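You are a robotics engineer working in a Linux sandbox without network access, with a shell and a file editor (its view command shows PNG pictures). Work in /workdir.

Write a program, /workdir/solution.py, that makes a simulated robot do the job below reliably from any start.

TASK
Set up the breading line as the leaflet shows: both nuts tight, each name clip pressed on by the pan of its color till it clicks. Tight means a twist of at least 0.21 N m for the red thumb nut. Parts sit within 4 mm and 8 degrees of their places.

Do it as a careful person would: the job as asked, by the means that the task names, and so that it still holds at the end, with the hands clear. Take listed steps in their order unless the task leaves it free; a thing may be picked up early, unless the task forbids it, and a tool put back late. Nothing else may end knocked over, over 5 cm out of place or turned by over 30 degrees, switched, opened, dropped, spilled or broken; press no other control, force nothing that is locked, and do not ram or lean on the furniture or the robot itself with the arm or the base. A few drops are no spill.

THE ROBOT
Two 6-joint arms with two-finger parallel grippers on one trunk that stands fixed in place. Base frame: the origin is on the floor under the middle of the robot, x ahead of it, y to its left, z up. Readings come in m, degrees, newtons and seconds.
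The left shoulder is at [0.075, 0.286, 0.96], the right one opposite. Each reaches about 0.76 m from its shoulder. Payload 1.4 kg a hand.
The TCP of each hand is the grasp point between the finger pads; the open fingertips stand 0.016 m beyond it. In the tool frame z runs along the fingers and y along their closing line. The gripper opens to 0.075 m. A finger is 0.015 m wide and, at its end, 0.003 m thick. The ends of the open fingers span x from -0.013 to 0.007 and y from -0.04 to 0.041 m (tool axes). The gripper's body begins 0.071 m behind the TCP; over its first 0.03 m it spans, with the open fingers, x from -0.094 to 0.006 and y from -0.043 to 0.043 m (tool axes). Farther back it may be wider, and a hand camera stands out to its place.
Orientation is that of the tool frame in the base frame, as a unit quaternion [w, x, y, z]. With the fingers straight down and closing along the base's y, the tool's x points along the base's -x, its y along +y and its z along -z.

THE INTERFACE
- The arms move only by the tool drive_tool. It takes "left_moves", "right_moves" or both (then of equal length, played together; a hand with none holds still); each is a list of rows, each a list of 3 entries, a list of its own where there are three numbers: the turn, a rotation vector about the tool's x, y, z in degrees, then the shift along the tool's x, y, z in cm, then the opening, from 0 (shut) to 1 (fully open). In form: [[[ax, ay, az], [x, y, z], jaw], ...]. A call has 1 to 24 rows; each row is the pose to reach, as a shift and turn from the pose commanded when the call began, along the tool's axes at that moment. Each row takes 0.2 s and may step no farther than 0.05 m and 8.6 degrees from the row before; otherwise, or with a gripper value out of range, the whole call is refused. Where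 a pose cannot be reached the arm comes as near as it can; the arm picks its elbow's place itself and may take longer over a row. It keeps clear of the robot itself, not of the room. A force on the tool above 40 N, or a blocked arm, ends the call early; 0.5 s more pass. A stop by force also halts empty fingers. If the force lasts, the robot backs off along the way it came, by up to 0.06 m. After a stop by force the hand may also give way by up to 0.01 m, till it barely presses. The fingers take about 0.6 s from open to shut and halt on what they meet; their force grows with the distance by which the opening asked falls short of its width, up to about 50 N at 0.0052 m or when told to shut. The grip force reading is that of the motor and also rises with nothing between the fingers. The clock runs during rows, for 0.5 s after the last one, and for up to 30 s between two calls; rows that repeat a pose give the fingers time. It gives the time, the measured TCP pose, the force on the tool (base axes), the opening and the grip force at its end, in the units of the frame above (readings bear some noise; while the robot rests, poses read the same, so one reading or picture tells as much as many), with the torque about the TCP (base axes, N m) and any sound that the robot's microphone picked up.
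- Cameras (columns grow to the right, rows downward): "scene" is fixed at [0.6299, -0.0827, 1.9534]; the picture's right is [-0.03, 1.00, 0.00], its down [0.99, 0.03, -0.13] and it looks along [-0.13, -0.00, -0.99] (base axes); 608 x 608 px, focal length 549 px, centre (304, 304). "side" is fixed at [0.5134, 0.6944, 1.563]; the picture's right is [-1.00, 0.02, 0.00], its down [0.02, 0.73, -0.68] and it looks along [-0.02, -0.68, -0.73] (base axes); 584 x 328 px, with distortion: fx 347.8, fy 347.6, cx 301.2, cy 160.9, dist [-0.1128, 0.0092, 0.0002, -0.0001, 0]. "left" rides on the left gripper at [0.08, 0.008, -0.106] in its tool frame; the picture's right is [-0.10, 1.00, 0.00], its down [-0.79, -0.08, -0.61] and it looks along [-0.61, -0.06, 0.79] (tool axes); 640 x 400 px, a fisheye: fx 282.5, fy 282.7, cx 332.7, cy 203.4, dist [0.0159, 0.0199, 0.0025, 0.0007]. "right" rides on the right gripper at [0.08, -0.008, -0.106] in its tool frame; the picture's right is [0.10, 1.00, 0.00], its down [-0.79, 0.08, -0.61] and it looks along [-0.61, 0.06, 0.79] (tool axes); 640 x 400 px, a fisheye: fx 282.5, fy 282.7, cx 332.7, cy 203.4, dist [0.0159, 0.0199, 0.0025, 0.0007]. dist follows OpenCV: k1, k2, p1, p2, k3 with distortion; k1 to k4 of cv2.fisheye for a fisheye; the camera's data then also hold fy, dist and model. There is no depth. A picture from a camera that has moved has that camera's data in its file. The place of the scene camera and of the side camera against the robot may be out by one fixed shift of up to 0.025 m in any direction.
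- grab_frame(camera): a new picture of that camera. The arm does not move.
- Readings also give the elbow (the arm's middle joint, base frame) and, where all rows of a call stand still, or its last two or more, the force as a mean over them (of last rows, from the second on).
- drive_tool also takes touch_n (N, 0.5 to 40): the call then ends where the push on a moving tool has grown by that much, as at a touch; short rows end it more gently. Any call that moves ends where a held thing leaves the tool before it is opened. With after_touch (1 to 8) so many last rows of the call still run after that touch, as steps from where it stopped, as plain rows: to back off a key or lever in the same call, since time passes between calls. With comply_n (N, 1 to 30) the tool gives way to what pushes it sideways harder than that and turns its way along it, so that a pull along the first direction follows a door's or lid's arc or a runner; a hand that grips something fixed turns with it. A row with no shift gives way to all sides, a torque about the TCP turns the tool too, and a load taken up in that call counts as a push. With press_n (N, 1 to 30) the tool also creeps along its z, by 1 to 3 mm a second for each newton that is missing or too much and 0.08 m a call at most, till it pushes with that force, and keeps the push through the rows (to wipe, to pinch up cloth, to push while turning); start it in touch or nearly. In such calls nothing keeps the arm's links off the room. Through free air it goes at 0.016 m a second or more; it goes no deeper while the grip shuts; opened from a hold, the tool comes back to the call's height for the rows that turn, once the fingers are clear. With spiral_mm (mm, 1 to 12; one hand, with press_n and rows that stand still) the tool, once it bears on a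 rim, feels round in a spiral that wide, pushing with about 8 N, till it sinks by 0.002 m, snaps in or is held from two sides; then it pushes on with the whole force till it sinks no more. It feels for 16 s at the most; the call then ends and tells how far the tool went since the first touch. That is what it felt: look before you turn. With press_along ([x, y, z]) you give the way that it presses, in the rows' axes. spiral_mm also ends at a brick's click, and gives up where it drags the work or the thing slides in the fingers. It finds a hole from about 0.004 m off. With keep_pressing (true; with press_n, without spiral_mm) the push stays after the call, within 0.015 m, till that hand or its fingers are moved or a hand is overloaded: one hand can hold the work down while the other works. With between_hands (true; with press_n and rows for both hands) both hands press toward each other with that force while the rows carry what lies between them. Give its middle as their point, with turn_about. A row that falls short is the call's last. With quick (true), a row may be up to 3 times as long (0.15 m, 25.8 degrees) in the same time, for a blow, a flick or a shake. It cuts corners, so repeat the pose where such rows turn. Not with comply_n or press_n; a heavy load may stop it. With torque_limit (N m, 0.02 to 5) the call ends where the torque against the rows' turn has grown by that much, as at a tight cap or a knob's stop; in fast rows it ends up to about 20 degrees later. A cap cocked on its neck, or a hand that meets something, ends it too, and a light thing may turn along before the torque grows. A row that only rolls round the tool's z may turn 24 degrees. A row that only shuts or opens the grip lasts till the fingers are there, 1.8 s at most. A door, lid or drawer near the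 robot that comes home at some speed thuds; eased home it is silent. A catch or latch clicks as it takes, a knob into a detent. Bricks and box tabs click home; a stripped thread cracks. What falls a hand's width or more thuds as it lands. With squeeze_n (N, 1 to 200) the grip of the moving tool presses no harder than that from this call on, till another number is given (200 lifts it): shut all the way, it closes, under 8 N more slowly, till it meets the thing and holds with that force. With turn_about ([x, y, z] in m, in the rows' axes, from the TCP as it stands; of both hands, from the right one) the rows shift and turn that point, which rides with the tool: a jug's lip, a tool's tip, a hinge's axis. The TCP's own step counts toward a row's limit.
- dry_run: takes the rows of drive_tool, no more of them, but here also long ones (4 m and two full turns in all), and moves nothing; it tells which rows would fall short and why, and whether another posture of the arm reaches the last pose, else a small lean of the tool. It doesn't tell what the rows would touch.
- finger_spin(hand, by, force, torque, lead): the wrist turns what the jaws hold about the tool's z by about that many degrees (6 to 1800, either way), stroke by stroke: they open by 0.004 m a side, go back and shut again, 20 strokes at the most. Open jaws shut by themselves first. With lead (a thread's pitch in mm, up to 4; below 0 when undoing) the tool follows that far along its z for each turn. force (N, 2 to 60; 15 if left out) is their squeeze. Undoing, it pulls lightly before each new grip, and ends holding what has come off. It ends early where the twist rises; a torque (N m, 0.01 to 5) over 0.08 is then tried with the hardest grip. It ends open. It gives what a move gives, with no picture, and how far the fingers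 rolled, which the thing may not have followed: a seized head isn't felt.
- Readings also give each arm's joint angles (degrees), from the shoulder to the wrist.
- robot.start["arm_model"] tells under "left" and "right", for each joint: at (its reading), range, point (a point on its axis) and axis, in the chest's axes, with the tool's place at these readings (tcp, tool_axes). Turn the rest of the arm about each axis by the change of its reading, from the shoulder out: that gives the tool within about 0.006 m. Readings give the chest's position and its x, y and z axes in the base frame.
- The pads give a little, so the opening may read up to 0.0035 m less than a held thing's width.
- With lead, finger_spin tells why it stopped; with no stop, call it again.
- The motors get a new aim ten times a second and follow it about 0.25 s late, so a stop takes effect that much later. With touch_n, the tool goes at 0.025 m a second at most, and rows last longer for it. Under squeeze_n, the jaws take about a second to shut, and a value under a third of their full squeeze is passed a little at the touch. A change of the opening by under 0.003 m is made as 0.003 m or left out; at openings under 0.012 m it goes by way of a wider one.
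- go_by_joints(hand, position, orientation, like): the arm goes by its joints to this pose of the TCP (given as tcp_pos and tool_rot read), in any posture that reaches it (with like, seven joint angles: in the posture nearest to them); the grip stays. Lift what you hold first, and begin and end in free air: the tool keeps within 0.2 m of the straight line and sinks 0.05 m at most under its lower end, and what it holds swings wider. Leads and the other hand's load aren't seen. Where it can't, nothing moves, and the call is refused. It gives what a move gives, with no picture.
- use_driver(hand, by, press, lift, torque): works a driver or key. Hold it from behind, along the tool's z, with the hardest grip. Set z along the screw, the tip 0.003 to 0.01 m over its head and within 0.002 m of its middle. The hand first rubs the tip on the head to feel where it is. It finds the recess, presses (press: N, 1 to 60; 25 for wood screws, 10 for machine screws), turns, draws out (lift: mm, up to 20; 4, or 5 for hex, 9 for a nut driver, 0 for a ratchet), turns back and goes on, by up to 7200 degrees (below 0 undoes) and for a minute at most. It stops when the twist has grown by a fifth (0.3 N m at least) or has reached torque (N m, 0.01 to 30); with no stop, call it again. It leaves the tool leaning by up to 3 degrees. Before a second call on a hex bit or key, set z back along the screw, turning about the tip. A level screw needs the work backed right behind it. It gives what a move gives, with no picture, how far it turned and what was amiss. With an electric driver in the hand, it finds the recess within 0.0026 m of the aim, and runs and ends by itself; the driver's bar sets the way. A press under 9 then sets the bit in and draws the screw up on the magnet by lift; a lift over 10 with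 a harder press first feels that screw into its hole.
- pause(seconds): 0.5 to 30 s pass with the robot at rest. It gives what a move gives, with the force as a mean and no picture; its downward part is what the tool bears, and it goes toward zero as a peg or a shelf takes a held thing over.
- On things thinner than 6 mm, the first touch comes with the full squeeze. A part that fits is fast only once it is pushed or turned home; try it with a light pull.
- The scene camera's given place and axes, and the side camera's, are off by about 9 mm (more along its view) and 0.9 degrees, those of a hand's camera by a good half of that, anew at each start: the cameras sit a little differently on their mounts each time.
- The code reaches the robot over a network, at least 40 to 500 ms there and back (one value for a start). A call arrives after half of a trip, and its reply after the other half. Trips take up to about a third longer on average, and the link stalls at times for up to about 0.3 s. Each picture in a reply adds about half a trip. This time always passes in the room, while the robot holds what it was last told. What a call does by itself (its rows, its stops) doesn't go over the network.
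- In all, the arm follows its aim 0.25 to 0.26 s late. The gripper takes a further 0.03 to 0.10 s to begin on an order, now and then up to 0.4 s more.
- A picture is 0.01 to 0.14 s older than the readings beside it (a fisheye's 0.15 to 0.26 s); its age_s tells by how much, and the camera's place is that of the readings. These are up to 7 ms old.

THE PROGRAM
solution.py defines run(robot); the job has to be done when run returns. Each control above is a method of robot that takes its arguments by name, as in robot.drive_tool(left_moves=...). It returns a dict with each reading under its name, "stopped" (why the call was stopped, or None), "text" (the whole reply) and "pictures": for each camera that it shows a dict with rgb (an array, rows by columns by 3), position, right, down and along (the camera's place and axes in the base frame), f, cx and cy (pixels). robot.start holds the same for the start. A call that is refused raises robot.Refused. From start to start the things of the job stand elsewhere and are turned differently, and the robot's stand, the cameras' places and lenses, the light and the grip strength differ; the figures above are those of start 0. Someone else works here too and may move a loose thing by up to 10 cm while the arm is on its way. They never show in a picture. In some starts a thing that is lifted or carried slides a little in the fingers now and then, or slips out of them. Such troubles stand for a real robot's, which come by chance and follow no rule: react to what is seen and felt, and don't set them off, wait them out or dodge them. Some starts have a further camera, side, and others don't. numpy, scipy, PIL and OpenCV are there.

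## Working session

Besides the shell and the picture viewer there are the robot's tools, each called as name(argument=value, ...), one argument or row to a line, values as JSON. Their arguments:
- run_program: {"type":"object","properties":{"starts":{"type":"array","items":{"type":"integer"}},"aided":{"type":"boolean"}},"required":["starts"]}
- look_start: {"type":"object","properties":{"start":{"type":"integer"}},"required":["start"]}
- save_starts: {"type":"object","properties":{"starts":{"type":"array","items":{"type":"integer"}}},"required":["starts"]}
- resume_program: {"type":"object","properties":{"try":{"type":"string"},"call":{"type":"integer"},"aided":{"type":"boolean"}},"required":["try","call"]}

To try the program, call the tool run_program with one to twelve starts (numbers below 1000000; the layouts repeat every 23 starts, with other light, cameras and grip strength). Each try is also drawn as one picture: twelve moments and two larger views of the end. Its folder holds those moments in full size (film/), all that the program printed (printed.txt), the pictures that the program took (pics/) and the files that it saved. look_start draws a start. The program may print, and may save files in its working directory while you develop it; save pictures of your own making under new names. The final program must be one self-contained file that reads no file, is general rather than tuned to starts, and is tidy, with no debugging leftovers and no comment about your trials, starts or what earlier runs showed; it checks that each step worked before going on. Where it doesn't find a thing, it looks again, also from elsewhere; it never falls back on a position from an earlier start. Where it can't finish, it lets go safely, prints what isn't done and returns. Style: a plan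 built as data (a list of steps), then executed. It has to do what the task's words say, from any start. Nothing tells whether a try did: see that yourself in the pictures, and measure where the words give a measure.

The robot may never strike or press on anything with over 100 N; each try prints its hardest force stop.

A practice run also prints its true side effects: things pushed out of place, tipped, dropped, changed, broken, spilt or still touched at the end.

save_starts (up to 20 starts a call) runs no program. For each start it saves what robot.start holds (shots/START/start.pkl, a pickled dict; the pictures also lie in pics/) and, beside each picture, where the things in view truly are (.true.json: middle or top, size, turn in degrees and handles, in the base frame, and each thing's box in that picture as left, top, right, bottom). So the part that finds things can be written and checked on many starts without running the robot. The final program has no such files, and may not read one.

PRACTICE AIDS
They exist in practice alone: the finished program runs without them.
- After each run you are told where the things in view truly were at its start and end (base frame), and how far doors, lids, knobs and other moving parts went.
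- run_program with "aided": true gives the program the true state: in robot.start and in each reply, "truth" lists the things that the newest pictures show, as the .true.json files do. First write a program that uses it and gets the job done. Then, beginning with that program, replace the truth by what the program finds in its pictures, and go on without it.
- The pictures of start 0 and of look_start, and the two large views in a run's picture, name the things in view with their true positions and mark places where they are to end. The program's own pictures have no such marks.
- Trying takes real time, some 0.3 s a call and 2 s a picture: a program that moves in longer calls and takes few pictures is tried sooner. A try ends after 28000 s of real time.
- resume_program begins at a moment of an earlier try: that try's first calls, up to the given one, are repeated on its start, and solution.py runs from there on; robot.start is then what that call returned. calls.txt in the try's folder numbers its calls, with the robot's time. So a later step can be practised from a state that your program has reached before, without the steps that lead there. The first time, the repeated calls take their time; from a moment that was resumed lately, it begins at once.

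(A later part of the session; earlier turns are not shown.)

```bash
cd /workdir; cat src/j_terrain.py src/k_choose.py src/m_plan.py
```

```text
# ---------------------------------------------------------------- keeping the hand clear

MARGINS = (1, 2, 3, 5, 7, 10, 14, 20)
TERRAIN_ORIGIN, TERRAIN_SIZE = np.array([-0.1, -0.95]), (1200, 1900)


def cells_of(points):
    cells = ((points[..., :2] - TERRAIN_ORIGIN) / MM + 0.5).astype(np.int32)
    return cells.clip(0, np.subtract(TERRAIN_SIZE, 1))


def paint(image, points, value):
    """Fills the convex hull of points on a map with cells of 1 mm."""
    return cv2.fillConvexPoly(image, cv2.convexHull(cells_of(points)[:, ::-1].astype(np.int32)), value)


def placed(poses, points):
    """The points at each of the poses."""
    return points @ np.swapaxes(poses[..., :3, :3], -1, -2) + poses[..., None, :3, 3]


class Terrain:
    """The height of what stands on the table, grown sideways by each of the margins."""

    def __init__(self, things):
        tops = []
        for shape, at in things:
            solids = [list(itertools.product(*box)) for box in np.stack([shape.low, shape.high], -1)]
            solids += [np.vstack([ring(x, y, z, radius) for z in ends]) for x, y, radius, *ends in shape.posts]
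            tops += [apply(at, corners) for corners in solids]
        heights = np.full(TERRAIN_SIZE, TABLE, np.float32)
        for corners in sorted(tops, key=lambda corners: corners[:, 2].max()):
            paint(heights, corners, float(corners[:, 2].max()))
        self.layers = []
        for step in np.diff((0, *MARGINS)):
            heights = cv2.dilate(heights, cv2.getStructuringElement(cv2.MORPH_ELLIPSE, (2 * step + 1,) * 2))
            self.layers.append(heights)
        self.layers = np.array(self.layers)

    def headroom(self, poses, cloud, extra=0):
        """For each pose, how high a cloud stays over the terrain, with its margins so many levels wider."""
        points, levels = placed(poses, cloud[0]), cloud[1]
        cells = cells_of(points)
        ground = self.layers[np.minimum(levels + extra, len(MARGINS) - 1), cells[..., 0], cells[..., 1]]
        return (points[..., 2] - ground - levels * MM).min(-1)


@functools.cache
def hand_cloud(opening_mm):
    """Points on the gripper and its camera, with the level of margin that each needs."""
    pieces = [*gripper_pieces(opening_mm * MM), *(np.array(list(itertools.product(*box))) * MM for box in CAMERA)]
    points = np.vstack([fill(corners, count) for corners, count in zip(pieces, (6, 4, 4, 3) * 2 + (7, 4, 3, 4))])
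    points = points[np.unique((points / 0.003).round(), axis=0, return_index=True)[1]]
    return points, np.digitize(-points[:, 2], np.array([0, 15, 35, 55]) * MM)


# ---------------------------------------------------------------- choosing arms, grasps and places

FINGER_ROOM, RELEASE_ROOM = 0.012, 0.007
HANDLING_COST, TOWING_COST = 4, 2
DECK_SPOTS = [pose(np.array([x, y, DECK]) * MM, rot_z(yaw))
              for x, ys in ((-143, (-35, 0, 35)), (-52.5, (-60, 0, 60)), (52.5, (-60, 0, 60)), (175, (-60, 0, 60)))
              for y in ys for yaw in (-90, 90)]
STROKE_HEADINGS, STROKE_PITCHES = np.arange(-270, 270, 6), (0, 15, 28, 35, 41, 46, 50)
STROKE_HEIGHT, STROKE_OPENING, LONGEST_STROKE = 0.016, 0.037, 90
STROKES = np.array([[hand_pose(EZ * STROKE_HEIGHT, heading, pitch) for heading in STROKE_HEADINGS]
                    for pitch in STROKE_PITCHES])
FRICTION_RADIUS = 0.19

Way = collections.namedtuple("Way", "cost arm grasp twist spot")
Tow = collections.namedtuple("Tow", "arm grasp shift frames blockers")


def reach_cost(arm, tools):
    """How awkward it is for the arm to come down to each of the poses; infinite where it cannot."""
    cost = 0
    for height in (0, 0.04):
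        joints, spare = arm.joints_for(tools + np.outer((0, 0, height, 0), (0, 0, 0, 1)))
        room = np.minimum(joints - JOINT_RANGE[:, 0], JOINT_RANGE[:, 1] - joints).min(-1)
        cost = cost + np.where((spare > 0.004) & (room > 5), np.exp(1 - spare / 0.012) + np.exp(1 - room / 8), np.inf)
    return cost


def clearance_cost(terrain, tools, openings):
    """How tight it is around the gripper at each of the poses; infinite where it would touch."""
    openings = np.broadcast_to(np.minimum(openings, FULL_OPENING) / MM, tools.shape[:-2]).round().ravel()
    flat, cost = tools.reshape(-1, 4, 4), np.full(len(openings), np.inf)
    for opening, first in itertools.product(set(openings), range(0, len(flat), 1000)):
        clear = first + np.flatnonzero(openings[first:first + 1000] == opening)
        for extra, price in enumerate((3, 1.2, 0.4, 0)):
            clear = clear[terrain.headroom(flat[clear], hand_cloud(opening), extra) > 0.5 * MM]
            cost[clear] = price
    return cost.reshape(tools.shape[:-2])


def tool_costs(arms, terrain, tools, openings, wanted=True):
    """For each arm, the cost of having its hand at each of the poses."""
    costs = np.where(wanted, [reach_cost(arm, tools) for arm in arms], np.inf)
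    usable = np.isfinite(costs).any(0)
    costs[:, usable] += clearance_cost(terrain, tools[usable], np.broadcast_to(openings, usable.shape)[usable])
    return costs


def finger_room(twist):
    return FINGER_ROOM + np.abs(twist) * 0.6 * MM


def pick_costs(world, part):
    """The cost of taking a part from where it is, by arm, grasp and twist."""
    kind, twists = part.kind, np.array(TWISTS)
    tools = part.pose @ kind.approaches
    turned = tools @ np.linalg.inv(kind.grasps)[:, None]
    free = world.floor_room(turned, part) > 0
    free &= (kind.period > 0) & (part.carrier is None)
    costs = tool_costs(world.arms, world.terrain(), tools, kind.widths[:, None] + finger_room(twists), free | (twists == 0))
    return costs + kind.costs[:, None] + np.abs(twists) / 6


def seat_costs(world, part, seat, frame):
    """The cost of letting a part go at its seat, by arm and grasp, were the frame at this pose."""
    kind, riders = part.kind, [other for other in world.seated() if other is not part]
    shift = frame @ inverse(world.frame.pose)
    terrain = Terrain([(other.shape, shift @ other.pose) for other in [world.frame] + riders])
    costs = tool_costs(world.arms, terrain, frame @ seat.goals[:, None] @ kind.grasps, kind.widths + seat.room)
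    return kind.any_turn((costs + seat.prices[:, None]).min(1)) + seat.steepness


def free_spots(world, part, tow):
    """Poses where a part could stand for a while: as they are now, as they are after a tow, and their costs."""
    places = np.vstack(GROUND[::6, ::6])
    spots = np.array([flat_pose(0, 0, yaw) for yaw in range(0, part.kind.period or 1, 30)])[:, None].repeat(len(places), 1)
    spots[..., :2, 3] = places
    room = world.floor_room(spots, part, tow.frames if tow else ())
    free = (room > 0.008) & world.over_table(spots, part)
    now = later = spots[free]
    costs = 2.5 * np.exp(-room[free] / 0.02)
    if part.kind is GUARD:
        decks = np.array([at for at in DECK_SPOTS if not tow or abs(at[0, 3] - FRAME.grasps[tow.grasp][0, 3]) > 0.08])
        later = np.vstack([now, (tow.frames[-1] if tow else world.frame.pose) @ decks])
        now, costs = np.vstack([now, world.frame.pose @ decks]), np.r_[costs, np.abs(decks[:, 1, 3]) / 0.06]
    return now, later, costs + 2 * length(now[:, :2, 3] - part.pose[:2, 3]) + HANDLING_COST


def best_way(world, costs, spot=None):
    arm, grasp, twist = np.unravel_index(costs.argmin(), costs.shape)
    return Way(costs.min(), world.arms[arm], grasp, twist, spot)


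def way_by_spot(world, part, picks, seats, tow=None):
    """The best way to a spot from which the part can go on to its seat, after the tow if there is one."""
    kind, openings = part.kind, part.kind.widths + FINGER_ROOM
    now, later, costs = free_spots(world, part, tow)
    things = world.things(without=part)
    terrains = Terrain(things), Terrain([(shape, tow.frames[-1] if tow and shape is FRAME.shape else at)
                                         for shape, at in things])

    def totals(down, up):
        up = up + kind.costs
        onward = np.minimum((up + seats[:, None]).min((0, 2)), up.min((0, 2)) + 5 * HANDLING_COST)
        return kind.any_turn(down), onward + (kind.any_turn(down) + picks.min(-1)[:, None]).min((0, 2))

    best = Way(np.inf, None, 0, 0, None)
    if len(now):
        reaches = [np.array([reach_cost(arm, at[:, None] @ kind.grasps) for arm in world.arms]) for at in (now, later)]
        bounds = costs + totals(*reaches)[1]
        for batch in np.array_split(bounds.argsort(), len(now) // 30 + 1)[:12]:
            if bounds[batch[0]] >= best.cost:
                break
            down, total = totals(*[tool_costs(world.arms, terrain, at[batch, None] @ kind.grasps, openings)
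                                   for terrain, at in zip(terrains, (now, later))])
            k = (total + costs[batch]).argmin()
            way = best_way(world, picks + down[:, k, :, None], now[batch[k]])._replace(cost=total[k] + costs[batch[k]])
            best = min(best, way, key=lambda way: way.cost)
    return best


def way_to_seat(world, part, seat):
    """The best way for a part toward its seat: straight there, or to a spot where it is taken anew."""
    picks, seats = pick_costs(world, part), seat_costs(world, part, seat, world.frame.pose)
    ways = [best_way(world, picks + seats[..., None])]
    if np.isfinite(picks.min()) and ways[0].cost > picks.min() + seats.min() + HANDLING_COST + 2:
        ways.append(way_by_spot(world, part, picks, seats))
    return min(ways, key=lambda way: way.cost)


def stroke_costs(costs):
    """From the costs along STROKE_HEADINGS, those of strokes by their first heading and their span."""
    spans = np.arange(3, LONGEST_STROKE // 6 + 1)
    sums = np.cumsum(np.minimum(costs, 1e4), -1)
    first = np.arange(len(STROKE_HEADINGS) - spans[-1] - 1)
    means = (sums[..., first[:, None] + spans + 1] - sums[..., first[:, None]]) / (spans + 1)
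    return means + 55 / spans, first + 1, spans


@functools.cache
def seat_tools(seats):
    """For each seat, the hand's poses there in the frame's axes, with their costs among the parts before it."""
    frame, found = flat_pose(0.5, 0, 0), []
    things = [(FRAME.shape, frame)]
    for seat in seats:
        terrain, kind = Terrain(things), seat.kind
        tools = seat.goals[:, None] @ kind.grasps
        costs = clearance_cost(terrain, frame @ tools, kind.widths + seat.room) + seat.prices[:, None]
        costs += kind.costs + seat.steepness
        if kind is NUT:
            tools = seat.pose @ STROKES
            found.append((tools, clearance_cost(terrain, frame @ tools, STROKE_OPENING)))
        else:
            found.append((tools[costs < costs.min() + 6], costs[costs < costs.min() + 6]))
        things.append((kind.shape, frame @ seat.pose))
    return found


def working_costs(world, seats, frames):
    """How awkward all the seats are to reach with the frame at each of these poses."""
    total = 0
    for seat, (tools, costs) in zip(seats, seat_tools(seats)):
        clear = np.isfinite(costs)
        reach = np.full((len(world.arms), len(frames), *costs.shape), np.inf)
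        reach[:, :, clear] = [reach_cost(arm, frames[:, None] @ tools[clear]) + costs[clear] for arm in world.arms]
        if seat.kind is NUT:
            reach = stroke_costs(reach)[0]
        total = total + np.minimum(np.moveaxis(reach, 1, 0).reshape(len(frames), -1).min(1), 40)
    return total


def towed(frame, point, shift):
    """The frame's poses while a point of it is drawn along a straight way; it swings in behind that point."""
    frames, count = [], max(1, round(float(length(shift)) / 0.015))
    for _ in range(count):
        lever = frame[:3, :3] @ (point - (*FRAME.outline.mean(1), 0))
        swing = np.cross(lever, shift / count)[2] / (FRICTION_RADIUS ** 2 + length(lever[:2]) ** 2)
        frame = nudge(frame @ pose(point), np.r_[shift / count, 0, 0, swing]) @ pose(-point)
        frames.append(frame)
    return np.array(frames)


def choose_tow(world, seats, fixed):
    """How best to draw the frame to where all its seats are in reach, if at all. Parts in fixed stay."""
    frame, loose = world.frame.pose, world.loose()
    grips = tool_costs(world.arms, world.terrain(), frame @ FRAME.grasps, FRAME.widths + FINGER_ROOM) + FRAME.costs
    points = (FRAME.grasps @ inverse(PINCH))[:, :3, 3].round(4)
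    options = []
    for point in np.unique(points, axis=0):
        own = np.flatnonzero((points == point).all(1))
        for reach, angle in itertools.product(np.arange(0.03, 0.26, 0.02), range(140, 221, 10)):
            shift = rot_z(angle) @ EX * reach
            ends = pose(shift) @ frame @ FRAME.grasps[own]
            costs = grips[:, own] + [reach_cost(arm, ends) for arm in world.arms]
            arm, grasp = np.unravel_index(costs.argmin(), costs.shape)
            frames = towed(frame, point, shift)
            if costs.min() < 12 and world.over_table(frames[-1], world.frame):
                gaps = np.array([outside(FRAME, placed(np.linalg.inv(frames) @ part.pose, part.kind.footprint)[..., :2]).min()
                                 for part in loose])
                blockers = [part for part, room in zip(loose, gaps) if room < 0.004 + 0.04 * reach]
                cost = TOWING_COST + 0.5 * costs.min() + 10 * reach + np.exp(-gaps.clip(0) / 0.012).sum()
                cost += sum(1000 if part in fixed else HANDLING_COST * (0.5 + part.kind.face_height / 0.05) for part in blockers)
                blockers.sort(key=lambda part: part.kind is GUARD)
                options.append((cost, Tow(world.arms[arm], own[grasp], shift, frames, blockers)))
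    poses = [frame] + [tow.frames[-1] for _, tow in options]
    keys = np.round([[at[0, 3] / 0.015, at[1, 3] / 0.04, yaw_of(at) / 6] for at in poses])
    _, first, same = np.unique(keys, axis=0, return_index=True, return_inverse=True)
    totals = working_costs(world, seats, np.array(poses)[first])[same.ravel()] + ([0] + [cost for cost, _ in options])
    return options[totals.argmin() - 1][1] if totals.argmin() else None


# ---------------------------------------------------------------- the plan

class Seat:
    """Where one of some alike parts belongs, in mm from the frame's foot.
    entry: how far over its place the part meets its seat. releases: how far over it the part may be let go.
    snug: whether it has little play there. leans: by how many degrees it may be tipped as it goes on."""

    def __init__(self, names, place, entry, releases, snug=False, leans=(0,), room=RELEASE_ROOM):
        self.names, self.pose, self.entry = names, pose(np.multiply(place, MM)), entry * MM
        self.kind, self.snug, self.room = next(kind for name, kind, _ in PARTS if name in names), snug, room
        self.tolerance = spread(0.9 if snug else 1.5, 1.5 if snug else 2.5, 2, 0.6 if self.kind is GUARD else 1.5)
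        ways = [(raised(self.pose, height * MM) @ pose(rotation=rot_x(lean)), (lean / 7) ** 2 + (height - releases[0]) / 5)
                for height in releases for lean in leans]
        self.goals, self.prices = map(np.array, zip(*ways))
        self.steepness = (np.maximum(self.kind.pitches - 30, 0) / 10) ** 2 * (len(leans) == 1)


def wake(world):
    """Has each arm learn where its camera and its hand truly are, and finds the parts."""
    for arm in world.arms:
        side = SIDE[arm.hand]
        arm.resync()
        arm.swing(arm.joints_for(hand_pose((0.45, 0.32 * side, 1.12), -5 * side, 72))[0])
        arm.mount, _ = arm.find_mount()
        arm.swing(PARKED)
    world.survey()
    for arm in world.arms:
        side = SIDE[arm.hand]
        for x, y, z, heading, pitch in ((0.38, 0.3, 0.99, 0, 0), (0.42, 0.1, 0.96, -80, 10)):
            arm.swing(arm.joints_for(hand_pose((x, y * side, z), heading * side, pitch))[0])
            world.look(arm, world.frame)
        arm.swing(PARKED)


def recover(world):
    """Puts down what is held, takes the hands away and finds everything anew."""
    for arm in world.arms:
        part = arm.load
        if part and arm.opening > 0.001 and part.agreement > SEEN:
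            try:
                set_down(world, arm, part.taken_from)
            except Trouble as trouble:
                print(trouble)
        if arm.load:
            arm.load, arm.bias, part.holder, part.carrier = None, arm.empty_bias, None, None
            part.pose = flat_pose(*part.pose[:2, 3], yaw_of(part.pose))
        if np.abs(arm.joints - PARKED).max() > 10:
            arm.relax()
            arm.grip(max(arm.jaw, arm.opening + 0.008))
            rise(world, arm, 0.02)
    park(world, world.arms)
    world.survey_again()


def move(world, part, way, seat=None):
    part.taken_from = part.pose
    pick(world, part, way)
    if way.spot is None:
        insert(world, way.arm, seat)
    else:
        set_down(world, way.arm, way.spot)


def bring_frame(world):
    """Takes one step toward having the frame within easy reach. Tells whether it is there."""
    fixed = []
    while tow := choose_tow(world, SEATS, fixed):
        for part in tow.blockers:
            seats = [seat_costs(world, part, seat, tow.frames[-1]) for seat in SEATS if part.name in seat.names]
            way = way_by_spot(world, part, pick_costs(world, part), np.min(seats, 0), tow)
            if not np.isfinite(way.cost):
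                fixed.append(part)
                break
            move(world, part, way)
        else:
            tow_frame(world, tow)
            return False
    return True


def fit_parts(world, seats):
    """Takes one step toward having a part on each of the seats. Tells whether they all have one."""
    empty = [seat for seat in seats if not any(part.seat is seat for part in world.parts.values())]
    options = [(way_to_seat(world, world.parts[name], seat), world.parts[name], seat)
               for seat in empty for name in seat.names if not world.parts[name].seat]
    if not options:
        return True
    way, part, seat = min(options, key=lambda option: option[0].cost)
    if not np.isfinite(way.cost):
        raise Trouble(f"the {part.name} cannot be reached")
    move(world, part, way, seat)
    if way.spot is None:
        part.confirm()
        if seat.kind is NUT:
            screw_down(world, part, seat)
        miss = misfit(world, part, seat)
        if length(miss[:3]) > 0.004 or length(miss[3:]) > 6 * DEG:
            raise Trouble(f"the {part.name} does not sit right")
        part.seat = seat
    return False


NUTS, BRIDGES = ("nut 1", "nut 2"), ("bridge 1", "bridge 2")
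PLAN = [
    ("splash guard", [Seat(["guard"], (0, STUD_Y, DECK), 18, [8], True, range(-24, 25, 4), 0.018)]),
    ("thumb nuts", [Seat(NUTS, (x, STUD_Y, 64), 12, [6], True) for x in (-STUD_X, STUD_X)]),
    ("pans", [Seat([name], (x, 0, 10), 48, [12, 18, 24])
              for name, x in zip(("white pan", "yellow pan", "orange pan"), WINDOWS)]),
    ("grids", [Seat([name], (x, 0, 12), 48, [2, 9, 16, 23]) for name, x in zip(("sifting grid", "draining grid"), WINDOWS)]),
    ("drip bridges", [Seat(BRIDGES, (x, 0, 49.5), 10.5, [1]) for x in (-52.5, 52.5)]),
    ("name clips", [Seat([name], (x, RIB_Y, DECK), 5.5, [1], True)
                    for name, x in zip(("starch clip", "egg clip", "crumbs clip"), WINDOWS)]),
    ("fork cup", [Seat(["cup"], (*CUP_HOLE, FLOOR), 53, [2, 12, 22])]),
]
SEATS = tuple(seat for _, seats in PLAN for seat in seats)


def carry_out(world, title, step, *arguments):
    """Repeats a step till it reports its end, and recovers from troubles on the way."""
    troubles = 0
    for _ in range(12):
        try:
            if step(world, *arguments):
                return True
        except (Trouble, world.robot.Refused) as trouble:
            print(f"{title}: {trouble}")
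            recover(world)
            troubles += 1
            if troubles > 2:
                break
    return False
```

```bash
cd /workdir; cat src/l_handle.py; for f in dev/wrap.py dev/short.py dev/full.py dev/mk.py dev/tr.sh dev/t_plan.py dev/smoke.py; do echo "## $f"; cat $f; done
```

```text
# ---------------------------------------------------------------- carrying parts

ROUGH = spread(3, 3, 3, 3)


def cloud_of(arm):
    """The cloud of the hand with what it holds."""
    points, levels = hand_cloud(round(max(arm.opening, arm.jaw) / MM))
    if arm.load:
        held = apply(arm.load.in_hand, arm.load.shape.points[::2])
        points, levels = np.vstack([points, held]), np.r_[levels, np.zeros(len(held), int)]
    return points, levels


def height_to_clear(world, arm, tool, extra=5):
    """How far the hand has to be over a pose to be clear of everything there."""
    return max(0.0, -world.terrain().headroom(tool, cloud_of(arm), extra))


def rise(world, arm, more=0.005):
    """Lifts the hand gently out of what stands around it."""
    arm.line(raised(arm.tool, height_to_clear(world, arm, arm.tool) + more), STEADY)


def travel(world, arm, goal):
    """Goes to a true pose by the lowest way that is clear."""
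    terrain, cloud, start = world.terrain(), cloud_of(arm), arm.tool
    for level in min(start[2, 3], goal[2, 3]) + np.arange(0, 0.25, 0.015):
        up, down = (arm.straight(end, raised(end, max(level - end[2, 3], 0))) for end in (start, goal))
        across = np.linspace(up[-1], down[-1], int(np.abs(up[-1] - down[-1]).max() / 1.5) + 2)
        if terrain.headroom(np.array([arm.tool_at(joints) for joints in across]), cloud, 4).min() > 0.012:
            break
    arm.follow(np.vstack([up[1:], down[::-1]]), BRISK)


def park(world, arms):
    for arm in arms:
        if np.abs(arm.joints - PARKED).max() > 10:
            travel(world, arm, arm.tool_at(PARKED))


def reach_for(world, arm, part, grasp, opening):
    """Brings the open fingers round a part, guided by the hand's camera."""
    park(world, [other for other in world.arms if other is not arm])
    arm.jaw = min(opening, FULL_OPENING)
    height = height_to_clear(world, arm, part.pose @ grasp)
    travel(world, arm, raised(part.pose @ grasp, height + 0.02))
    fit = world.look(arm, part)
    if part.kind is GUARD and world.look_closer(fit, part, GUARD.turned_round(part.pose)):
        raise Trouble("the guard faces the other way")
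    for over in (height + 0.002, 0):
        part.confirm()
        arm.settle(raised(part.pose @ grasp, over), SNUG * 1.5)
        world.look(arm)
    part.confirm()
    arm.settle(part.pose @ grasp, SNUG * 1.2)


def shut_on(arm, part, width):
    """Shuts the fingers, and makes sure that they hold something of the right width."""
    arm.grip(0, squeeze_n=part.kind.squeeze)
    if not max(width - 0.005, 0.001) < arm.opening < width + 0.004:
        raise Trouble(f"the fingers did not close on the {part.name}")


def pick(world, part, way):
    kind, arm = part.kind, way.arm
    reach_for(world, arm, part, kind.approaches[way.grasp, way.twist], kind.widths[way.grasp] + finger_room(TWISTS[way.twist]))
    shut_on(arm, part, kind.widths[way.grasp])
    arm.load, arm.empty_bias = part, arm.bias
    part.holder, part.carrier, part.seat = arm, "camera", None
    # Shut fingers centre the part and square it up; along the pads it stays as it was seen.
    off = gap(inverse(part.pose @ kind.approaches[way.grasp, way.twist]) @ arm.tool, np.eye(4))
    part.in_hand = inverse(kind.grasps[way.grasp] @ nudge(np.eye(4), off * (1, 0, 1, 0, 1, 0)))
    part.pose = arm.tool @ part.in_hand
    part.loosen(2 if way.twist else 0.6, 2)
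    arm.settle(raised(arm.tool, 0.015), ROUGH * 1.5, tries=3)
    world.look(arm, part)
    part.confirm()


def best_goal(world, arm, goals, prices, room):
    """Of some poses for the part in hand, in any of its turns, the one that suits the arm best."""
    part = arm.load
    goals = goals[:, None] @ part.kind.turns
    tools, terrain = goals @ inverse(part.in_hand), world.terrain()
    costs = np.minimum(reach_cost(arm, tools), 100) + prices[:, None]
    costs += np.minimum(clearance_cost(terrain, tools, arm.opening + room), 8)
    costs -= np.minimum(terrain.headroom(tools, hand_cloud(round((arm.opening + room) / MM))), 0) / MM
    if costs.min() > 50:
        raise Trouble(f"the {part.name} cannot be put down the way it is held")
    return goals[np.unravel_index(costs.argmin(), costs.shape)]


def carry_over(world, arm, goal, height, tolerance):
    """Brings the part in hand to a height over goal(), a pose that follows from what each picture shows."""
    part = arm.load

    def tool(over):
        return raised(goal(), over) @ inverse(part.in_hand)

    travel(world, arm, tool(max(height, height_to_clear(world, arm, tool(0))) + 0.015))
    part.cov[:6, :6] += np.diag((3 * SLIPPING) ** 2)
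    world.look(arm, part)
    for over in (height + 0.004, height, height, height):
        part.confirm()
        arm.settle(tool(over), tolerance * (1.5 if over > height else 1), tries=4)
        world.look(arm)
        if length(gap(tool(height), arm.tool) / (tolerance * (1, 1, 2, 1, 1, 1))) < 1.2:
            break


def let_go(world, arm, room, resting):
    """Opens the fingers, lifts them clear, and looks for the part near where it should come to rest."""
    part = arm.load
    arm.relax()
    arm.grip(max(arm.opening + room + 0.002, 0.013))
    arm.load, arm.bias, part.holder, part.pose = None, arm.empty_bias, None, resting
    part.carrier = "frame" if resting[2, 3] > TABLE + 0.003 else None
    part.doubt(spread(2, 2, 1.5, 2.5))
    rise(world, arm, 0.01)
    world.look(arm, part)


def set_down(world, arm, spot):
    """Stands the part in hand on the table or the frame's deck."""
    part = arm.load
    spot = best_goal(world, arm, spot[None], np.zeros(1), RELEASE_ROOM)
    carry_over(world, arm, lambda: spot, 0.007, ROUGH)
    arm.bear(arm.straight(arm.tool, spot @ inverse(part.in_hand))[1:])
    at = arm.tool @ part.in_hand
    let_go(world, arm, RELEASE_ROOM, flat_pose(*at[:2, 3], yaw_of(at), spot[2, 3]))
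    part.confirm()


def misfit(world, part, seat):
    """How far a part is from its seat: a shift and a turn in the frame's axes."""
    at = inverse(world.frame.pose) @ (part.holder.tool @ part.in_hand if part.holder else part.pose)
    miss = min((gap(at, seat.pose @ way) for way in part.kind.turns), key=lambda miss: length(miss[3:]))
    return miss * (1, 1, 1, 1, 1, part.kind.period > 0)


def feel_in(world, arm, seat, goal):
    """Lowers the part in hand, and slides it to and fro, ever wider, till it sinks into its seat.
    Tells whether it has: by its depth, and in a shallow seat also by its being held from all sides."""
    part, tool, learnt = arm.load, goal @ inverse(arm.load.in_hand), (arm.bias, arm.band)
    release = goal[2, 3] - (world.frame.pose @ seat.pose)[2, 3]
    shallow = seat.entry - release < 0.008
    middle, places, sunk = arm.joints_for(tool)[0], [], False
    arm.bear(arm.straight(arm.tool, raised(tool, seat.snug * (seat.entry - release - 0.003)))[1:])
    for leg in range(2, 22):
        world.look(arm)
        places.append(misfit(world, part, seat)[:3])
        if length(places[-1][:2]) > 0.008 or part.agreement < SEEN:
            break
        if shallow:
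            held = len(places) > 2 and np.ptp(places[-3:], axis=0)[:2].max() < 1.6 * MM
            sunk = held and places[-1][2] < max(seat.entry, places[0][2]) - 1.5 * MM
        else:
            sunk = places[-1][2] < release + 0.005
        if sunk:
            break
        arm.slide(middle, rot_z(137.5 * leg) @ EX * 1.2 * MM * leg ** 0.5, 2)
    arm.bias, arm.band = learnt
    return sunk


def press_home(arm):
    """Pushes the clip in hand down ever harder. Tells whether it has clicked."""
    joints = arm.joints
    for push in (6, 10, 14, 18, 22, 26, 29, 32):
        arm.send(np.linspace(arm.command, joints + arm.bias + arm.effort(-push * EZ, joints), 6)[1:], hold=1)
        if clicked := "snap" in arm.heard or "click" in arm.heard:
            break
    arm.send(np.linspace(arm.command, arm.joints + arm.bias, 10)[1:])
    return clicked


def insert(world, arm, seat):
    """Puts the part in hand on its seat and lets it go."""
    part = arm.load
    local = inverse(world.frame.pose) @ best_goal(world, arm, world.frame.pose @ seat.goals, seat.prices, seat.room)
    hover = max(seat.entry + 0.004 - (local - seat.pose)[2, 3], 0.002)
    for _ in range(4):
        carry_over(world, arm, lambda: world.frame.pose @ local, hover, seat.tolerance)
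        world.frame.confirm()
        arm.heard = ""
        if feel_in(world, arm, seat, world.frame.pose @ local) and (seat.kind is not CLIP or press_home(arm)):
            turned = min(part.kind.turns, key=lambda way: length(gap(local, seat.pose @ way)[3:]))
            return let_go(world, arm, seat.room, world.frame.pose @ seat.pose @ turned)
        arm.relax()
        arm.line(raised(arm.tool, 0.012))
    raise Trouble(f"the {part.name} does not go onto its seat")


# ---------------------------------------------------------------- the frame and the nuts

THREAD_PITCH = 1.3 * MM


def tow_frame(world, tow):
    """Pinches a web of the frame's deck and draws the frame along, with no more force than it takes."""
    arm, frame = tow.arm, world.frame
    reach_for(world, arm, frame, FRAME.grasps[tow.grasp], FRAME.widths[tow.grasp] + FINGER_ROOM)
    shut_on(arm, frame, FRAME.widths[tow.grasp])
    start, held = arm.tool, inverse(frame.pose) @ arm.tool
    point = (held @ inverse(PINCH))[:3, 3]
    way, total = unit(tow.shift), length(tow.shift)
    first, pull, trim, done = frame.pose, 8.0, np.zeros(6), 0.0
    while done < total - 0.004 and pull < 34:
        here, aim = (arm.joints_for(towed(first, point, way * far)[-1] @ held)[0] for far in (done, min(done + 0.012, total)))
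        trim += 0.6 * (here - arm.joints)
        arm.send(np.linspace(arm.command, aim + trim + arm.bias + arm.effort(pull * way, aim), 5)[1:], hold=1)
        moved = (arm.tool @ inverse(PINCH) - start @ inverse(PINCH))[:3, 3] @ way - done
        done += moved
        pull += np.clip((0.009 - moved) / 0.005, -2, 1.5)
        world.move_frame(towed(first, point, way * done)[-1])
    arm.send(np.linspace(arm.command, arm.joints + arm.bias, 10)[1:])
    arm.grip(FRAME.widths[tow.grasp] + FINGER_ROOM)
    for part in world.parts.values():
        if part is frame or part.carrier:
            part.doubt(spread(5, 0.2, 0.1, 4) if part is frame else SURVEYED)
    rise(world, arm, 0.04)
    world.look(arm, frame)
    frame.confirm()


def screw_down(world, nut, seat):
    """Turns a nut down its stud, stroke by stroke, till the fingers meet enough twist."""
    tools = world.frame.pose @ seat.pose @ STROKES
    costs, firsts, spans = stroke_costs(tool_costs(world.arms, world.terrain(nut), tools, STROKE_OPENING))
    hand, pitch, first, span = np.unravel_index(costs.argmin(), costs.shape)
    arm, stroke = world.arms[hand], STROKES[pitch, firsts[first]:firsts[first] + spans[span] + 1][::-1]
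    height, advance = misfit(world, nut, seat)[2], THREAD_PITCH * spans[span] * 6 / 360

    def find_nut():
        nut.pose = raised(world.frame.pose @ seat.pose, height)
        nut.doubt(spread(0.3, 0.7, 0.2, 0))
        world.look(arm)
        nut.confirm()
        return max(misfit(world, nut, seat)[2], 0)

    nut.pose = raised(world.frame.pose @ seat.pose, height)
    reach_for(world, arm, nut, stroke[0], STROKE_OPENING)
    twists, stalls = [], 0
    for count in range(int(0.011 / advance)):
        if count % 6 == 0:
            height = find_nut()
        path = arm.joints_for(raised(world.frame.pose @ seat.pose, height) @ stroke)[0]
        arm.grip(0, squeeze_n=200 if stalls else 25)
        arm.bear(path[1:], -EZ * (count < 6), STEADY)
        twists.append(arm.reply[arm.hand + "_torque"][2])
        twist = twists[-1] - np.median(twists[:8])
        stalls += bool(twist > 0.13 and height < 0.0015)
        arm.jaw = STROKE_OPENING
        arm.relax()
        if stalls > 2 and twist > 0.25:
            break
        height = max(height - advance, 0)
        arm.follow(arm.joints_for(raised(world.frame.pose @ seat.pose, height) @ stroke[::-1])[0][1:], STEADY)
    find_nut()
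    rise(world, arm)


## dev/wrap.py


import pickle as _pk, time as _t, base64 as _b, zlib as _z, traceback as _tb, os as _os, sys as _sys
class Rec:
    def __init__(s,robot): s.r=robot; s.start=robot.start; s.Refused=robot.Refused; s.log=[]; s.n=globals().get('CALL0',0); s.truth=None
    def __getattr__(s,n):
        f=getattr(s.r,n)
        def g(**k):
            d=f(**k); s.n+=1
            if d.get('truth'): s.truth=d['truth']
            if n!='grab_frame':
                if d.get('stopped'): say('!! STOP',s.n,d['stopped'][:90])
                snd=[l for l in d['text'].split('\n') if 'sound' in l.lower() or 'heard' in l.lower()]
                if snd: say('!! SND',s.n,snd)
            s.log.append((n,k,d if n=='grab_frame' else {a:b for a,b in d.items() if a!='pictures'})); return d
        return g
    def note(s,*a): s.log.append(('note',a,None))
    def save(s):
        for n,k,d in s.log:
            if n=='grab_frame':
                for p in d['pictures'].values(): p['rgb']=cv2.imencode('.jpg',p['rgb'],[1,96,cv2.IMWRITE_JPEG_SAMPLING_FACTOR,cv2.IMWRITE_JPEG_SAMPLING_FACTOR_444])[1]
        _pk.dump((s.start,s.log),open('log.pkl','wb'))
np.set_printoptions(suppress=True,precision=1,linewidth=200)
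def g6(v): return np.r_[v[:3]/MM,v[3:]/DEG]
def ori(yaw=0,pitch=0): return rot_z(yaw)@rot_y(-pitch)@FINGERS_DOWN
def _draw(fit,sc=2):
    im=cv2.resize((255*(fit.view.rgb/255.)**.8).astype('u1'),None,fx=sc,fy=sc,interpolation=cv2.INTER_CUBIC)
    if len(fit.owner)>=10:
        for p,m in zip(fit.linearise(fit.state)[0],fit.match):
            cv2.circle(im,tuple(int(v) for v in ((p+.5)*sc-.5)*8),5,(0,255,0) if m>0.3 else (255,0,255),-1,cv2.LINE_AA,3)
    return im[::-1,::-1,::-1].copy() if fit.view.fisheye else im[...,::-1]
def _state(world):
    return dict(parts={n:{k:(v.hand if k=='holder' and v else SEATS.index(v) if k=='seat' and v else v) for k,v in vars(p).items() if k not in('shape','kind')} for n,p in world.parts.items()},
        arms={a.hand:{k:(v.name if k=='load' and v else v) for k,v in vars(a).items() if k not in('robot','reply')} for a in world.arms},
        world={k:v for k,v in vars(world).items() if k not in('robot','parts','frame','arms','table')},table=_z.compress(world.table.tobytes()) if hasattr(world,'table') else None)
def _restore(world,st):
    arms={a.hand:a for a in world.arms}; vars(world).update(st['world']); world.table=np.frombuffer(_z.decompress(st['table']),'u1').reshape(TERRAIN_SIZE)
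    for n,d in st['parts'].items():
        p=world.parts[n]; vars(p).update(d); p.holder=arms.get(p.holder); p.seat=None if p.seat is None else SEATS[p.seat]
        if p.cov.shape==(6,6): p.cov=block_diag(p.cov,np.zeros((3,3)))
    for h,d in st['arms'].items():
        a=arms[h]; vars(a).update(d); a.load=world.parts.get(a.load)
STATES={}; LOOKS=[]; VERBOSE=False; FOCUS=[None]
def mark(world,name):
    STATES[name]=(world.robot.n,_pk.dumps(_state(world))); print('MARK',name,world.robot.n,flush=True)
_look=World.look
def _look2(self,arm,*a,**k):
    before=_pk.dumps(_state(self)); fit=_look(self,arm,*a,**k); n=self.robot.n
    LOOKS.append((n,arm.hand,before,_pk.dumps(_state(self))))
    _os.makedirs('fit',exist_ok=True); cv2.imwrite(f'fit/{n:04d}.jpg',_draw(fit),[1,75])
    if True:
        f=arm.load or FOCUS[0]
        say('             look',n,g6(gap(fit.camera,fit.starts[0])),'frame %.2f/%d'%(self.frame.agreement,self.frame.seen),f and '%s %.2f/%d'%(f.name,f.agreement,f.seen))
    return fit
World.look=_look2
def guarded(robot,body):
    robot=Rec(robot)
    if 'RESUME' in globals():
        pic=dict(rgb=np.zeros((8,8,3),'u1'),right=EX,down=EY,along=EZ,position=EX,f=1,cx=0,cy=0); robot.start=dict(robot.start,pictures=dict(left=pic,right=pic))
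        for h in SIDE:
            for k,v in(('_tool_rot',[1,0,0,0]),('_tcp_pos',[.3,0,1]),('_opening',0)): robot.start.setdefault(h+k,v)
    world=WORLD[0]=World(robot)
    if 'RESUME' in globals(): _restore(world,_pk.loads(_z.decompress(_b.b64decode(RESUME))))
    try: body(world)
    except Exception: print(_tb.format_exc()[-1200:])
    robot.save(); _pk.dump((STATES,LOOKS),open('states.pkl','wb'))
_follow=Arm.follow
def _follow2(self,path,*a,**k):
    q,b,w=self.joints,self.bias,self.band
    try: _follow(self,path,*a,**k)
    finally: self.robot.note('follow',self.hand,self.robot.n,q,np.array(path)[-1],self.joints,b,w,k.get('free',True))
Arm.follow=_follow2
LOGF=open('trace.txt','w') if 'open' in dir(__builtins__) or True else None
def say(*a): print(*a,file=LOGF,flush=True)
_TN={'frame':'breading frame','white pan':'white breading pan','yellow pan':'yellow breading pan','orange pan':'orange breading pan','guard':'splash guard','bridge':'drip bridge','nut':'red thumb nut','egg clip':'egg name clip','crumbs clip':'crumbs name clip','starch clip':'starch name clip','cup':'fork cup'}
def true_rel(world,part):
    T=world.robot.truth; T=T['things'] if isinstance(T,dict) else T
    if not T: return ''
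    n=part.name.rstrip(' 12'); c=[o for o in T if o['name']==_TN.get(n,n)]; f=[o for o in T if o['name']=='breading frame']
    if not c or not f: return 'unseen'
    o=min(c,key=lambda o:length(np.array(o['centre'][:2])-part.pose[:2,3])); f=f[0]
    F=flat_pose(*f['centre'][:2],f['yaw'])@pose((-0.0275,-0.0015,0))
    if part is world.frame: return 'TRUE %.3f %.3f %.0f'%(*F[:2,3],f['yaw'])
    p=apply(inverse(F),o['centre'])/MM; return 'TRUE(%.0f %.0f z%.0f yaw%.0f tilt%.0f)'%(p[0],p[1],(o['foot_top_z'][0]-TABLE)/MM,wrap(o['yaw']-f['yaw']),o['tilt'])
def clock(world):
    return '%4d %4.0fs'%(world.robot.n,next((d['time_s'] for n,k,d in world.robot.log[::-1] if d and 'time_s' in d),0))
WORLD=[None]
def _trace(name,before=None,after=None):
    f=globals()[name]
    def g(*a,**k):
        w=WORLD[0]
        if before: say(clock(w),name,before(*a))
        r=f(*a,**k)
        if after: say(clock(w),' ',name,'->',after(r,*a))
        return r
    globals()[name]=g
def _rel(w,p): 
    at=inverse(w.frame.pose)@p.pose; return '%s (%.1f %.1f z%.1f yaw%.1f tilt%.1f) %.2f/%d %s'%(p.name,*at[:3,3]/MM,yaw_of(at),tilt_of(at),p.agreement,p.seen,true_rel(w,p))
def _gn(kind,g): return 'p%d h%d'%(PITCHES[g%14],g//28)
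def _mv(w,p,way,seat=None):
    FOCUS[0]=p; mark(w,'m%d'%w.robot.n,True)
    return '%s %s %s t%d cost %.1f %s'%(p.name,way.arm.hand,_gn(p.kind,way.grasp),TWISTS[way.twist],way.cost,'seat' if way.spot is None else 'spot %.2f %.2f %.2f'%tuple(way.spot[:3,3]))
def _tw(w,t):
    FOCUS[0]=w.frame; mark(w,'m%d'%w.robot.n,True)
    return '%s %s from %.3f %.3f %.0f to %.3f %.3f %.0f'%(t.arm.hand,_gn(FRAME,t.grasp),*w.frame.pose[:2,3],yaw_of(w.frame.pose),*t.frames[-1][:2,3],yaw_of(t.frames[-1]))
def mark(world,name,quiet=False):
    STATES[name]=(world.robot.n,_pk.dumps(_state(world)))
if 'move' in globals():
    _trace('move',_mv); _trace('tow_frame',_tw,lambda r,w,t:'%.3f %.3f %.1f %.2f %s'%(*w.frame.pose[:2,3],yaw_of(w.frame.pose),w.frame.agreement,true_rel(w,w.frame)))
    _trace('pick',None,lambda r,w,p,way:'open %.1f off %s %.2f/%d'%(way.arm.opening/MM,g6(gap(inverse(p.in_hand),p.kind.grasps[way.grasp])),p.agreement,p.seen))
    _trace('carry_over',None,lambda r,w,a,*k:_rel(w,a.load)); _trace('let_go',lambda w,a,*k:_rel(w,a.load),lambda r,w,*k:_rel(w,FOCUS[0]))
    _trace('screw_down',lambda w,n,s:mark(w,'m%d'%w.robot.n),lambda r,w,n,s:_rel(w,n)); _trace('recover',lambda w:'',lambda r,w:' '.join('%.2f'%p.mark for p in w.loose()))
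    _trace('feel_in',None,lambda r,w,a,s,g:'%s legs %d %s'%(r,LEGS.pop() if LEGS else 0,_rel(w,a.load))); _trace('press_home',None,lambda r,a:'%s %s'%(r,a.reply[a.hand+'_ft_force']))
    LEGS=[]; _sl=Arm.slide
    def _sl2(self,m,o,p):
        n=LEGS.pop() if LEGS else 0; LEGS.append(n+1); w=WORLD[0]; say('             look',w.robot.n,'slide',_rel(w,self.load)); _sl(self,m,o,p)
    Arm.slide=_sl2
    _print=print
    def print(*a,**k):
        if 'file' not in k: say('!!',*a); _print(WORLD[0].robot.n,*[str(v)[-1200 if 'Traceback' in str(v) else 0:][:1200 if 'Traceback' in str(v) else 70] for v in a])
        else: _print(*a,**k)
## dev/short.py
def screw_down(world,nut,seat):
    say(clock(world),'skip screw',_rel(world,nut)); nut.pose=world.frame.pose@seat.pose; nut.doubt(spread(.5,4,.2,0))
    seat.pose=seat.pose
## dev/full.py
def body(world):
    if 'RESUME' not in globals(): wake(world)
    ok=world.seated() or carry_out(world,'frame',bring_frame)
    for title,seats in PLAN:
        if not ok or not carry_out(world,title,fit_parts,seats): print('NOT DONE',title); break
    park(world,world.arms); say(clock(world),'end')
def run(robot): guarded(robot,body)
## dev/mk.py
# usage: mk.py script [try mark]
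import sys,glob,pickle,base64,zlib
src=''.join(open(f).read() for f in sorted(glob.glob('/workdir/src/*.py')))
extra=''
if len(sys.argv)>2:
    d=glob.glob(f'/workdir/runs/{sys.argv[2]}*')[0]; S,L=pickle.load(open(d+'/states.pkl','rb')); n,st=S[sys.argv[3]] if not sys.argv[3].isdigit() else [(l[0],l[3]) for l in L if l[0]==int(sys.argv[3])][0]
    extra=f"CALL0={n}\nRESUME={base64.b64encode(zlib.compress(st))!r}\n"; print('resume',d.split('/')[-1],'call',n)
open('/workdir/solution.py','w').write(src+'\n'+extra+open('/workdir/dev/wrap.py').read()+open(sys.argv[1]).read())
compile(open('/workdir/solution.py').read(),'s','exec')
## dev/tr.sh
#!/bin/bash
# tr.sh run_start from to [looks]
f=$(ls -d /workdir/runs/${1%_*}_start${1#*_})/trace.txt
awk -v a=${2:-0} -v b=${3:-99999} -v l=$4 '{ if ($1=="look") n=$2; else if ($1!="!!") n=$1; if (n+0>=a && n+0<=b && (l!="" || $1!="look")) print }' $f | sed -E 's/ +/ /g; s/\[ /[/g; s/ \]/]/g' | cut -c1-150
## dev/t_plan.py
exec(open('/workdir/dev/offline.py').read())
GROUPS=[SEATS[:1],SEATS[1:3],SEATS[3:6],SEATS[6:8],SEATS[8:10],SEATS[10:13],SEATS[13:]]
def gname(part,w):
    g=part.kind.grasps[w.grasp]; return '%s%d%s'%(w.arm.hand[0].upper(),PITCHES[w.grasp%14],'t%d'%TWISTS[w.twist] if w.twist else '')
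def sketch(W,s,before):
    im=np.zeros((330,560,3),'u1'); px=lambda P:np.c_[280-(P[:,1])*400,380-P[:,0]*400].round().astype(int)
    for poses,f in((before,0.35),({n:p.pose for n,p in W.parts.items()},1)):
            c=np.exp(np.array([p.colour[1]+p.colour[2],p.colour[2],0])*1.5); c=c/c.max()*255*f
            for x,y in px(apply(poses[n],p.shape.points)):
                if 0<=x<560 and 0<=y<330: im[y,x]=c
    cv2.putText(im,str(s),(4,16),0,.5,(255,255,255)); return im
def play(s):
    W=truth_world(s); W.outline_table(); out=[]; t0=time.time(); fixed=[]; before={n:p.pose for n,p in W.parts.items()}
    for _ in range(5):
        tow=choose_tow(W,SEATS,fixed)
        if not tow: break
        for part in tow.blockers:
            seats=np.min([seat_costs(W,part,x,tow.frames[-1]) for x in SEATS if part.name in x.names],0)
            w=way_by_spot(W,part,pick_costs(W,part),seats,tow)
            if not np.isfinite(w.cost): fixed.append(part); out.append(part.name+' FIXED'); break
            part.pose=w.spot; part.carrier='frame' if w.spot[2,3]>TABLE+.01 else None
            out.append('%s>%s %.0f'%(part.name,'deck' if part.carrier else 'aside',w.cost))
        else:
            W.move_frame(tow.frames[-1]); out.append('tow %s%d (%.2f %.2f %.0f)'%(tow.arm.hand[0],PITCHES[tow.grasp%14],*W.frame.pose[:2,3],yaw_of(W.frame.pose)))
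    im=sketch(W,s,before); out.append('|')
    for group in GROUPS:
        todo=list(group); hops=0
        while todo:
            opts=[(way_to_seat(W,W.parts[n],x),W.parts[n],x) for x in todo for n in x.names if not W.parts[n].seat]
            w,part,x=min(opts,key=lambda o:o[0].cost); hops+=1
            if not np.isfinite(w.cost) or hops>4:
                out.append('**%s FAIL pick %.0f**'%(part.name,pick_costs(W,part).min())); w=w._replace(spot=None)
            elif w.spot is not None:
                part.pose=w.spot; part.carrier='frame' if w.spot[2,3]>TABLE+.01 else None; out.append('%s>relay %s %.0f'%(part.name,gname(part,w),w.cost)); continue
            elif w.cost>6: out.append('%s %s %.0f'%(part.name,gname(part,w),w.cost))
            part.pose=W.frame.pose@x.pose; part.carrier='frame'; part.seat=x; todo.remove(x)
            if part.kind is NUT:
                c,first,spans=stroke_costs(tool_costs(W.arms,W.terrain(part),part.pose@STROKES,STROKE_OPENING)); a,p,f,k=np.unravel_index(c.argmin(),c.shape)
                out.append('[%s%d %d+%d %.0f]'%('LR'[a],STROKE_PITCHES[p],STROKE_HEADINGS[first[f]],spans[k]*6,c.min()))
    print(s,'; '.join(out),'%.0fs'%(time.time()-t0),flush=True); return im
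if __name__=='__main__':
    from multiprocessing import Pool
    ims=Pool(2).map(play,[int(a) for a in sys.argv[1:]] or range(23),1); sheet(ims,4)
## dev/smoke.py
exec(open('/workdir/dev/offline.py').read())
class Sim:
    class Refused(Exception): pass
    def __init__(s,n):
        s.start=load(n); s.q={h:np.delete(s.start[h+'_joint angles'],2) for h in SIDE}; s.T={h:forward(h,s.q[h]) for h in SIDE}; s.o={h:.075 for h in SIDE}; s.t=0; s.width=0.02; s.n=0
    def reply(s):
        d=dict(stopped=None,text='',heard='snap',time_s=s.t); s.n+=1
        for h in SIDE:
            x,y,z,w=Rotation.from_matrix(s.T[h][:3,:3]).as_quat(); q=backward(h,s.T[h])[0]
            d.update({h+'_tool_rot':[w,x,y,z],h+'_tcp_pos':s.T[h][:3,3],h+'_joint angles':np.insert(q,2,0),h+'_opening':s.o[h],h+'_torque':[0,0,0]})
        return d
    def go_by_joints(s,**k): return s.reply()
    def drive_tool(s,**k):
        for h in SIDE:
            if h+'_moves' in k:
                r=k[h+'_moves']; s.T[h]=s.T[h]@pose(np.array(r[-1][1])/100,turn(np.array(r[-1][0])*DEG)); s.o[h]=r[-1][2]*.075 or s.width; s.t+=len(r)*.2+.8
        return s.reply()
def look(self,arm,target=None):
    self.robot.t+=.6
    for p in self.parts.values():
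        p.seen=p.matched=10.
        if p.holder: p.pose=p.holder.tool@p.in_hand
World.look=look; World.look_closer=lambda *a:False; World.survey_again=lambda s:None
_s=shut_on
def shut_on(arm,part,width): arm.robot.width=width; _s(arm,part,width)
_sd=screw_down
def screw_down(w,n,s): w.robot.width=.027; _sd(w,n,s); n.pose=w.frame.pose@s.pose
_fi=feel_in
def feel_in(*a): _fi(*a); return True
_mv=move
def move(w,p,way,seat=None): print('  ',p.name,way.arm.hand,'%.0f'%way.cost,way.spot is None,end=';'); _mv(w,p,way,seat)
_tf=tow_frame
def tow_frame(w,t): _tf(w,t); print('tow',t.frames[-1][:2,3],w.frame.pose[:2,3])
for s in map(int,sys.argv[1:]):
    W0=truth_world(s); R=Sim(s); W=World(R); W.leaflet=W0.leaflet
    for n,p in W.parts.items(): p.pose=W0.parts[n].pose
    W.outline_table(); t0=time.time()
    print(carry_out(W,'frame',bring_frame),R.t,R.n)
    for title,seats in PLAN: print(title,carry_out(W,title,fit_parts,seats),round(R.t),R.n,round(time.time()-t0))
```

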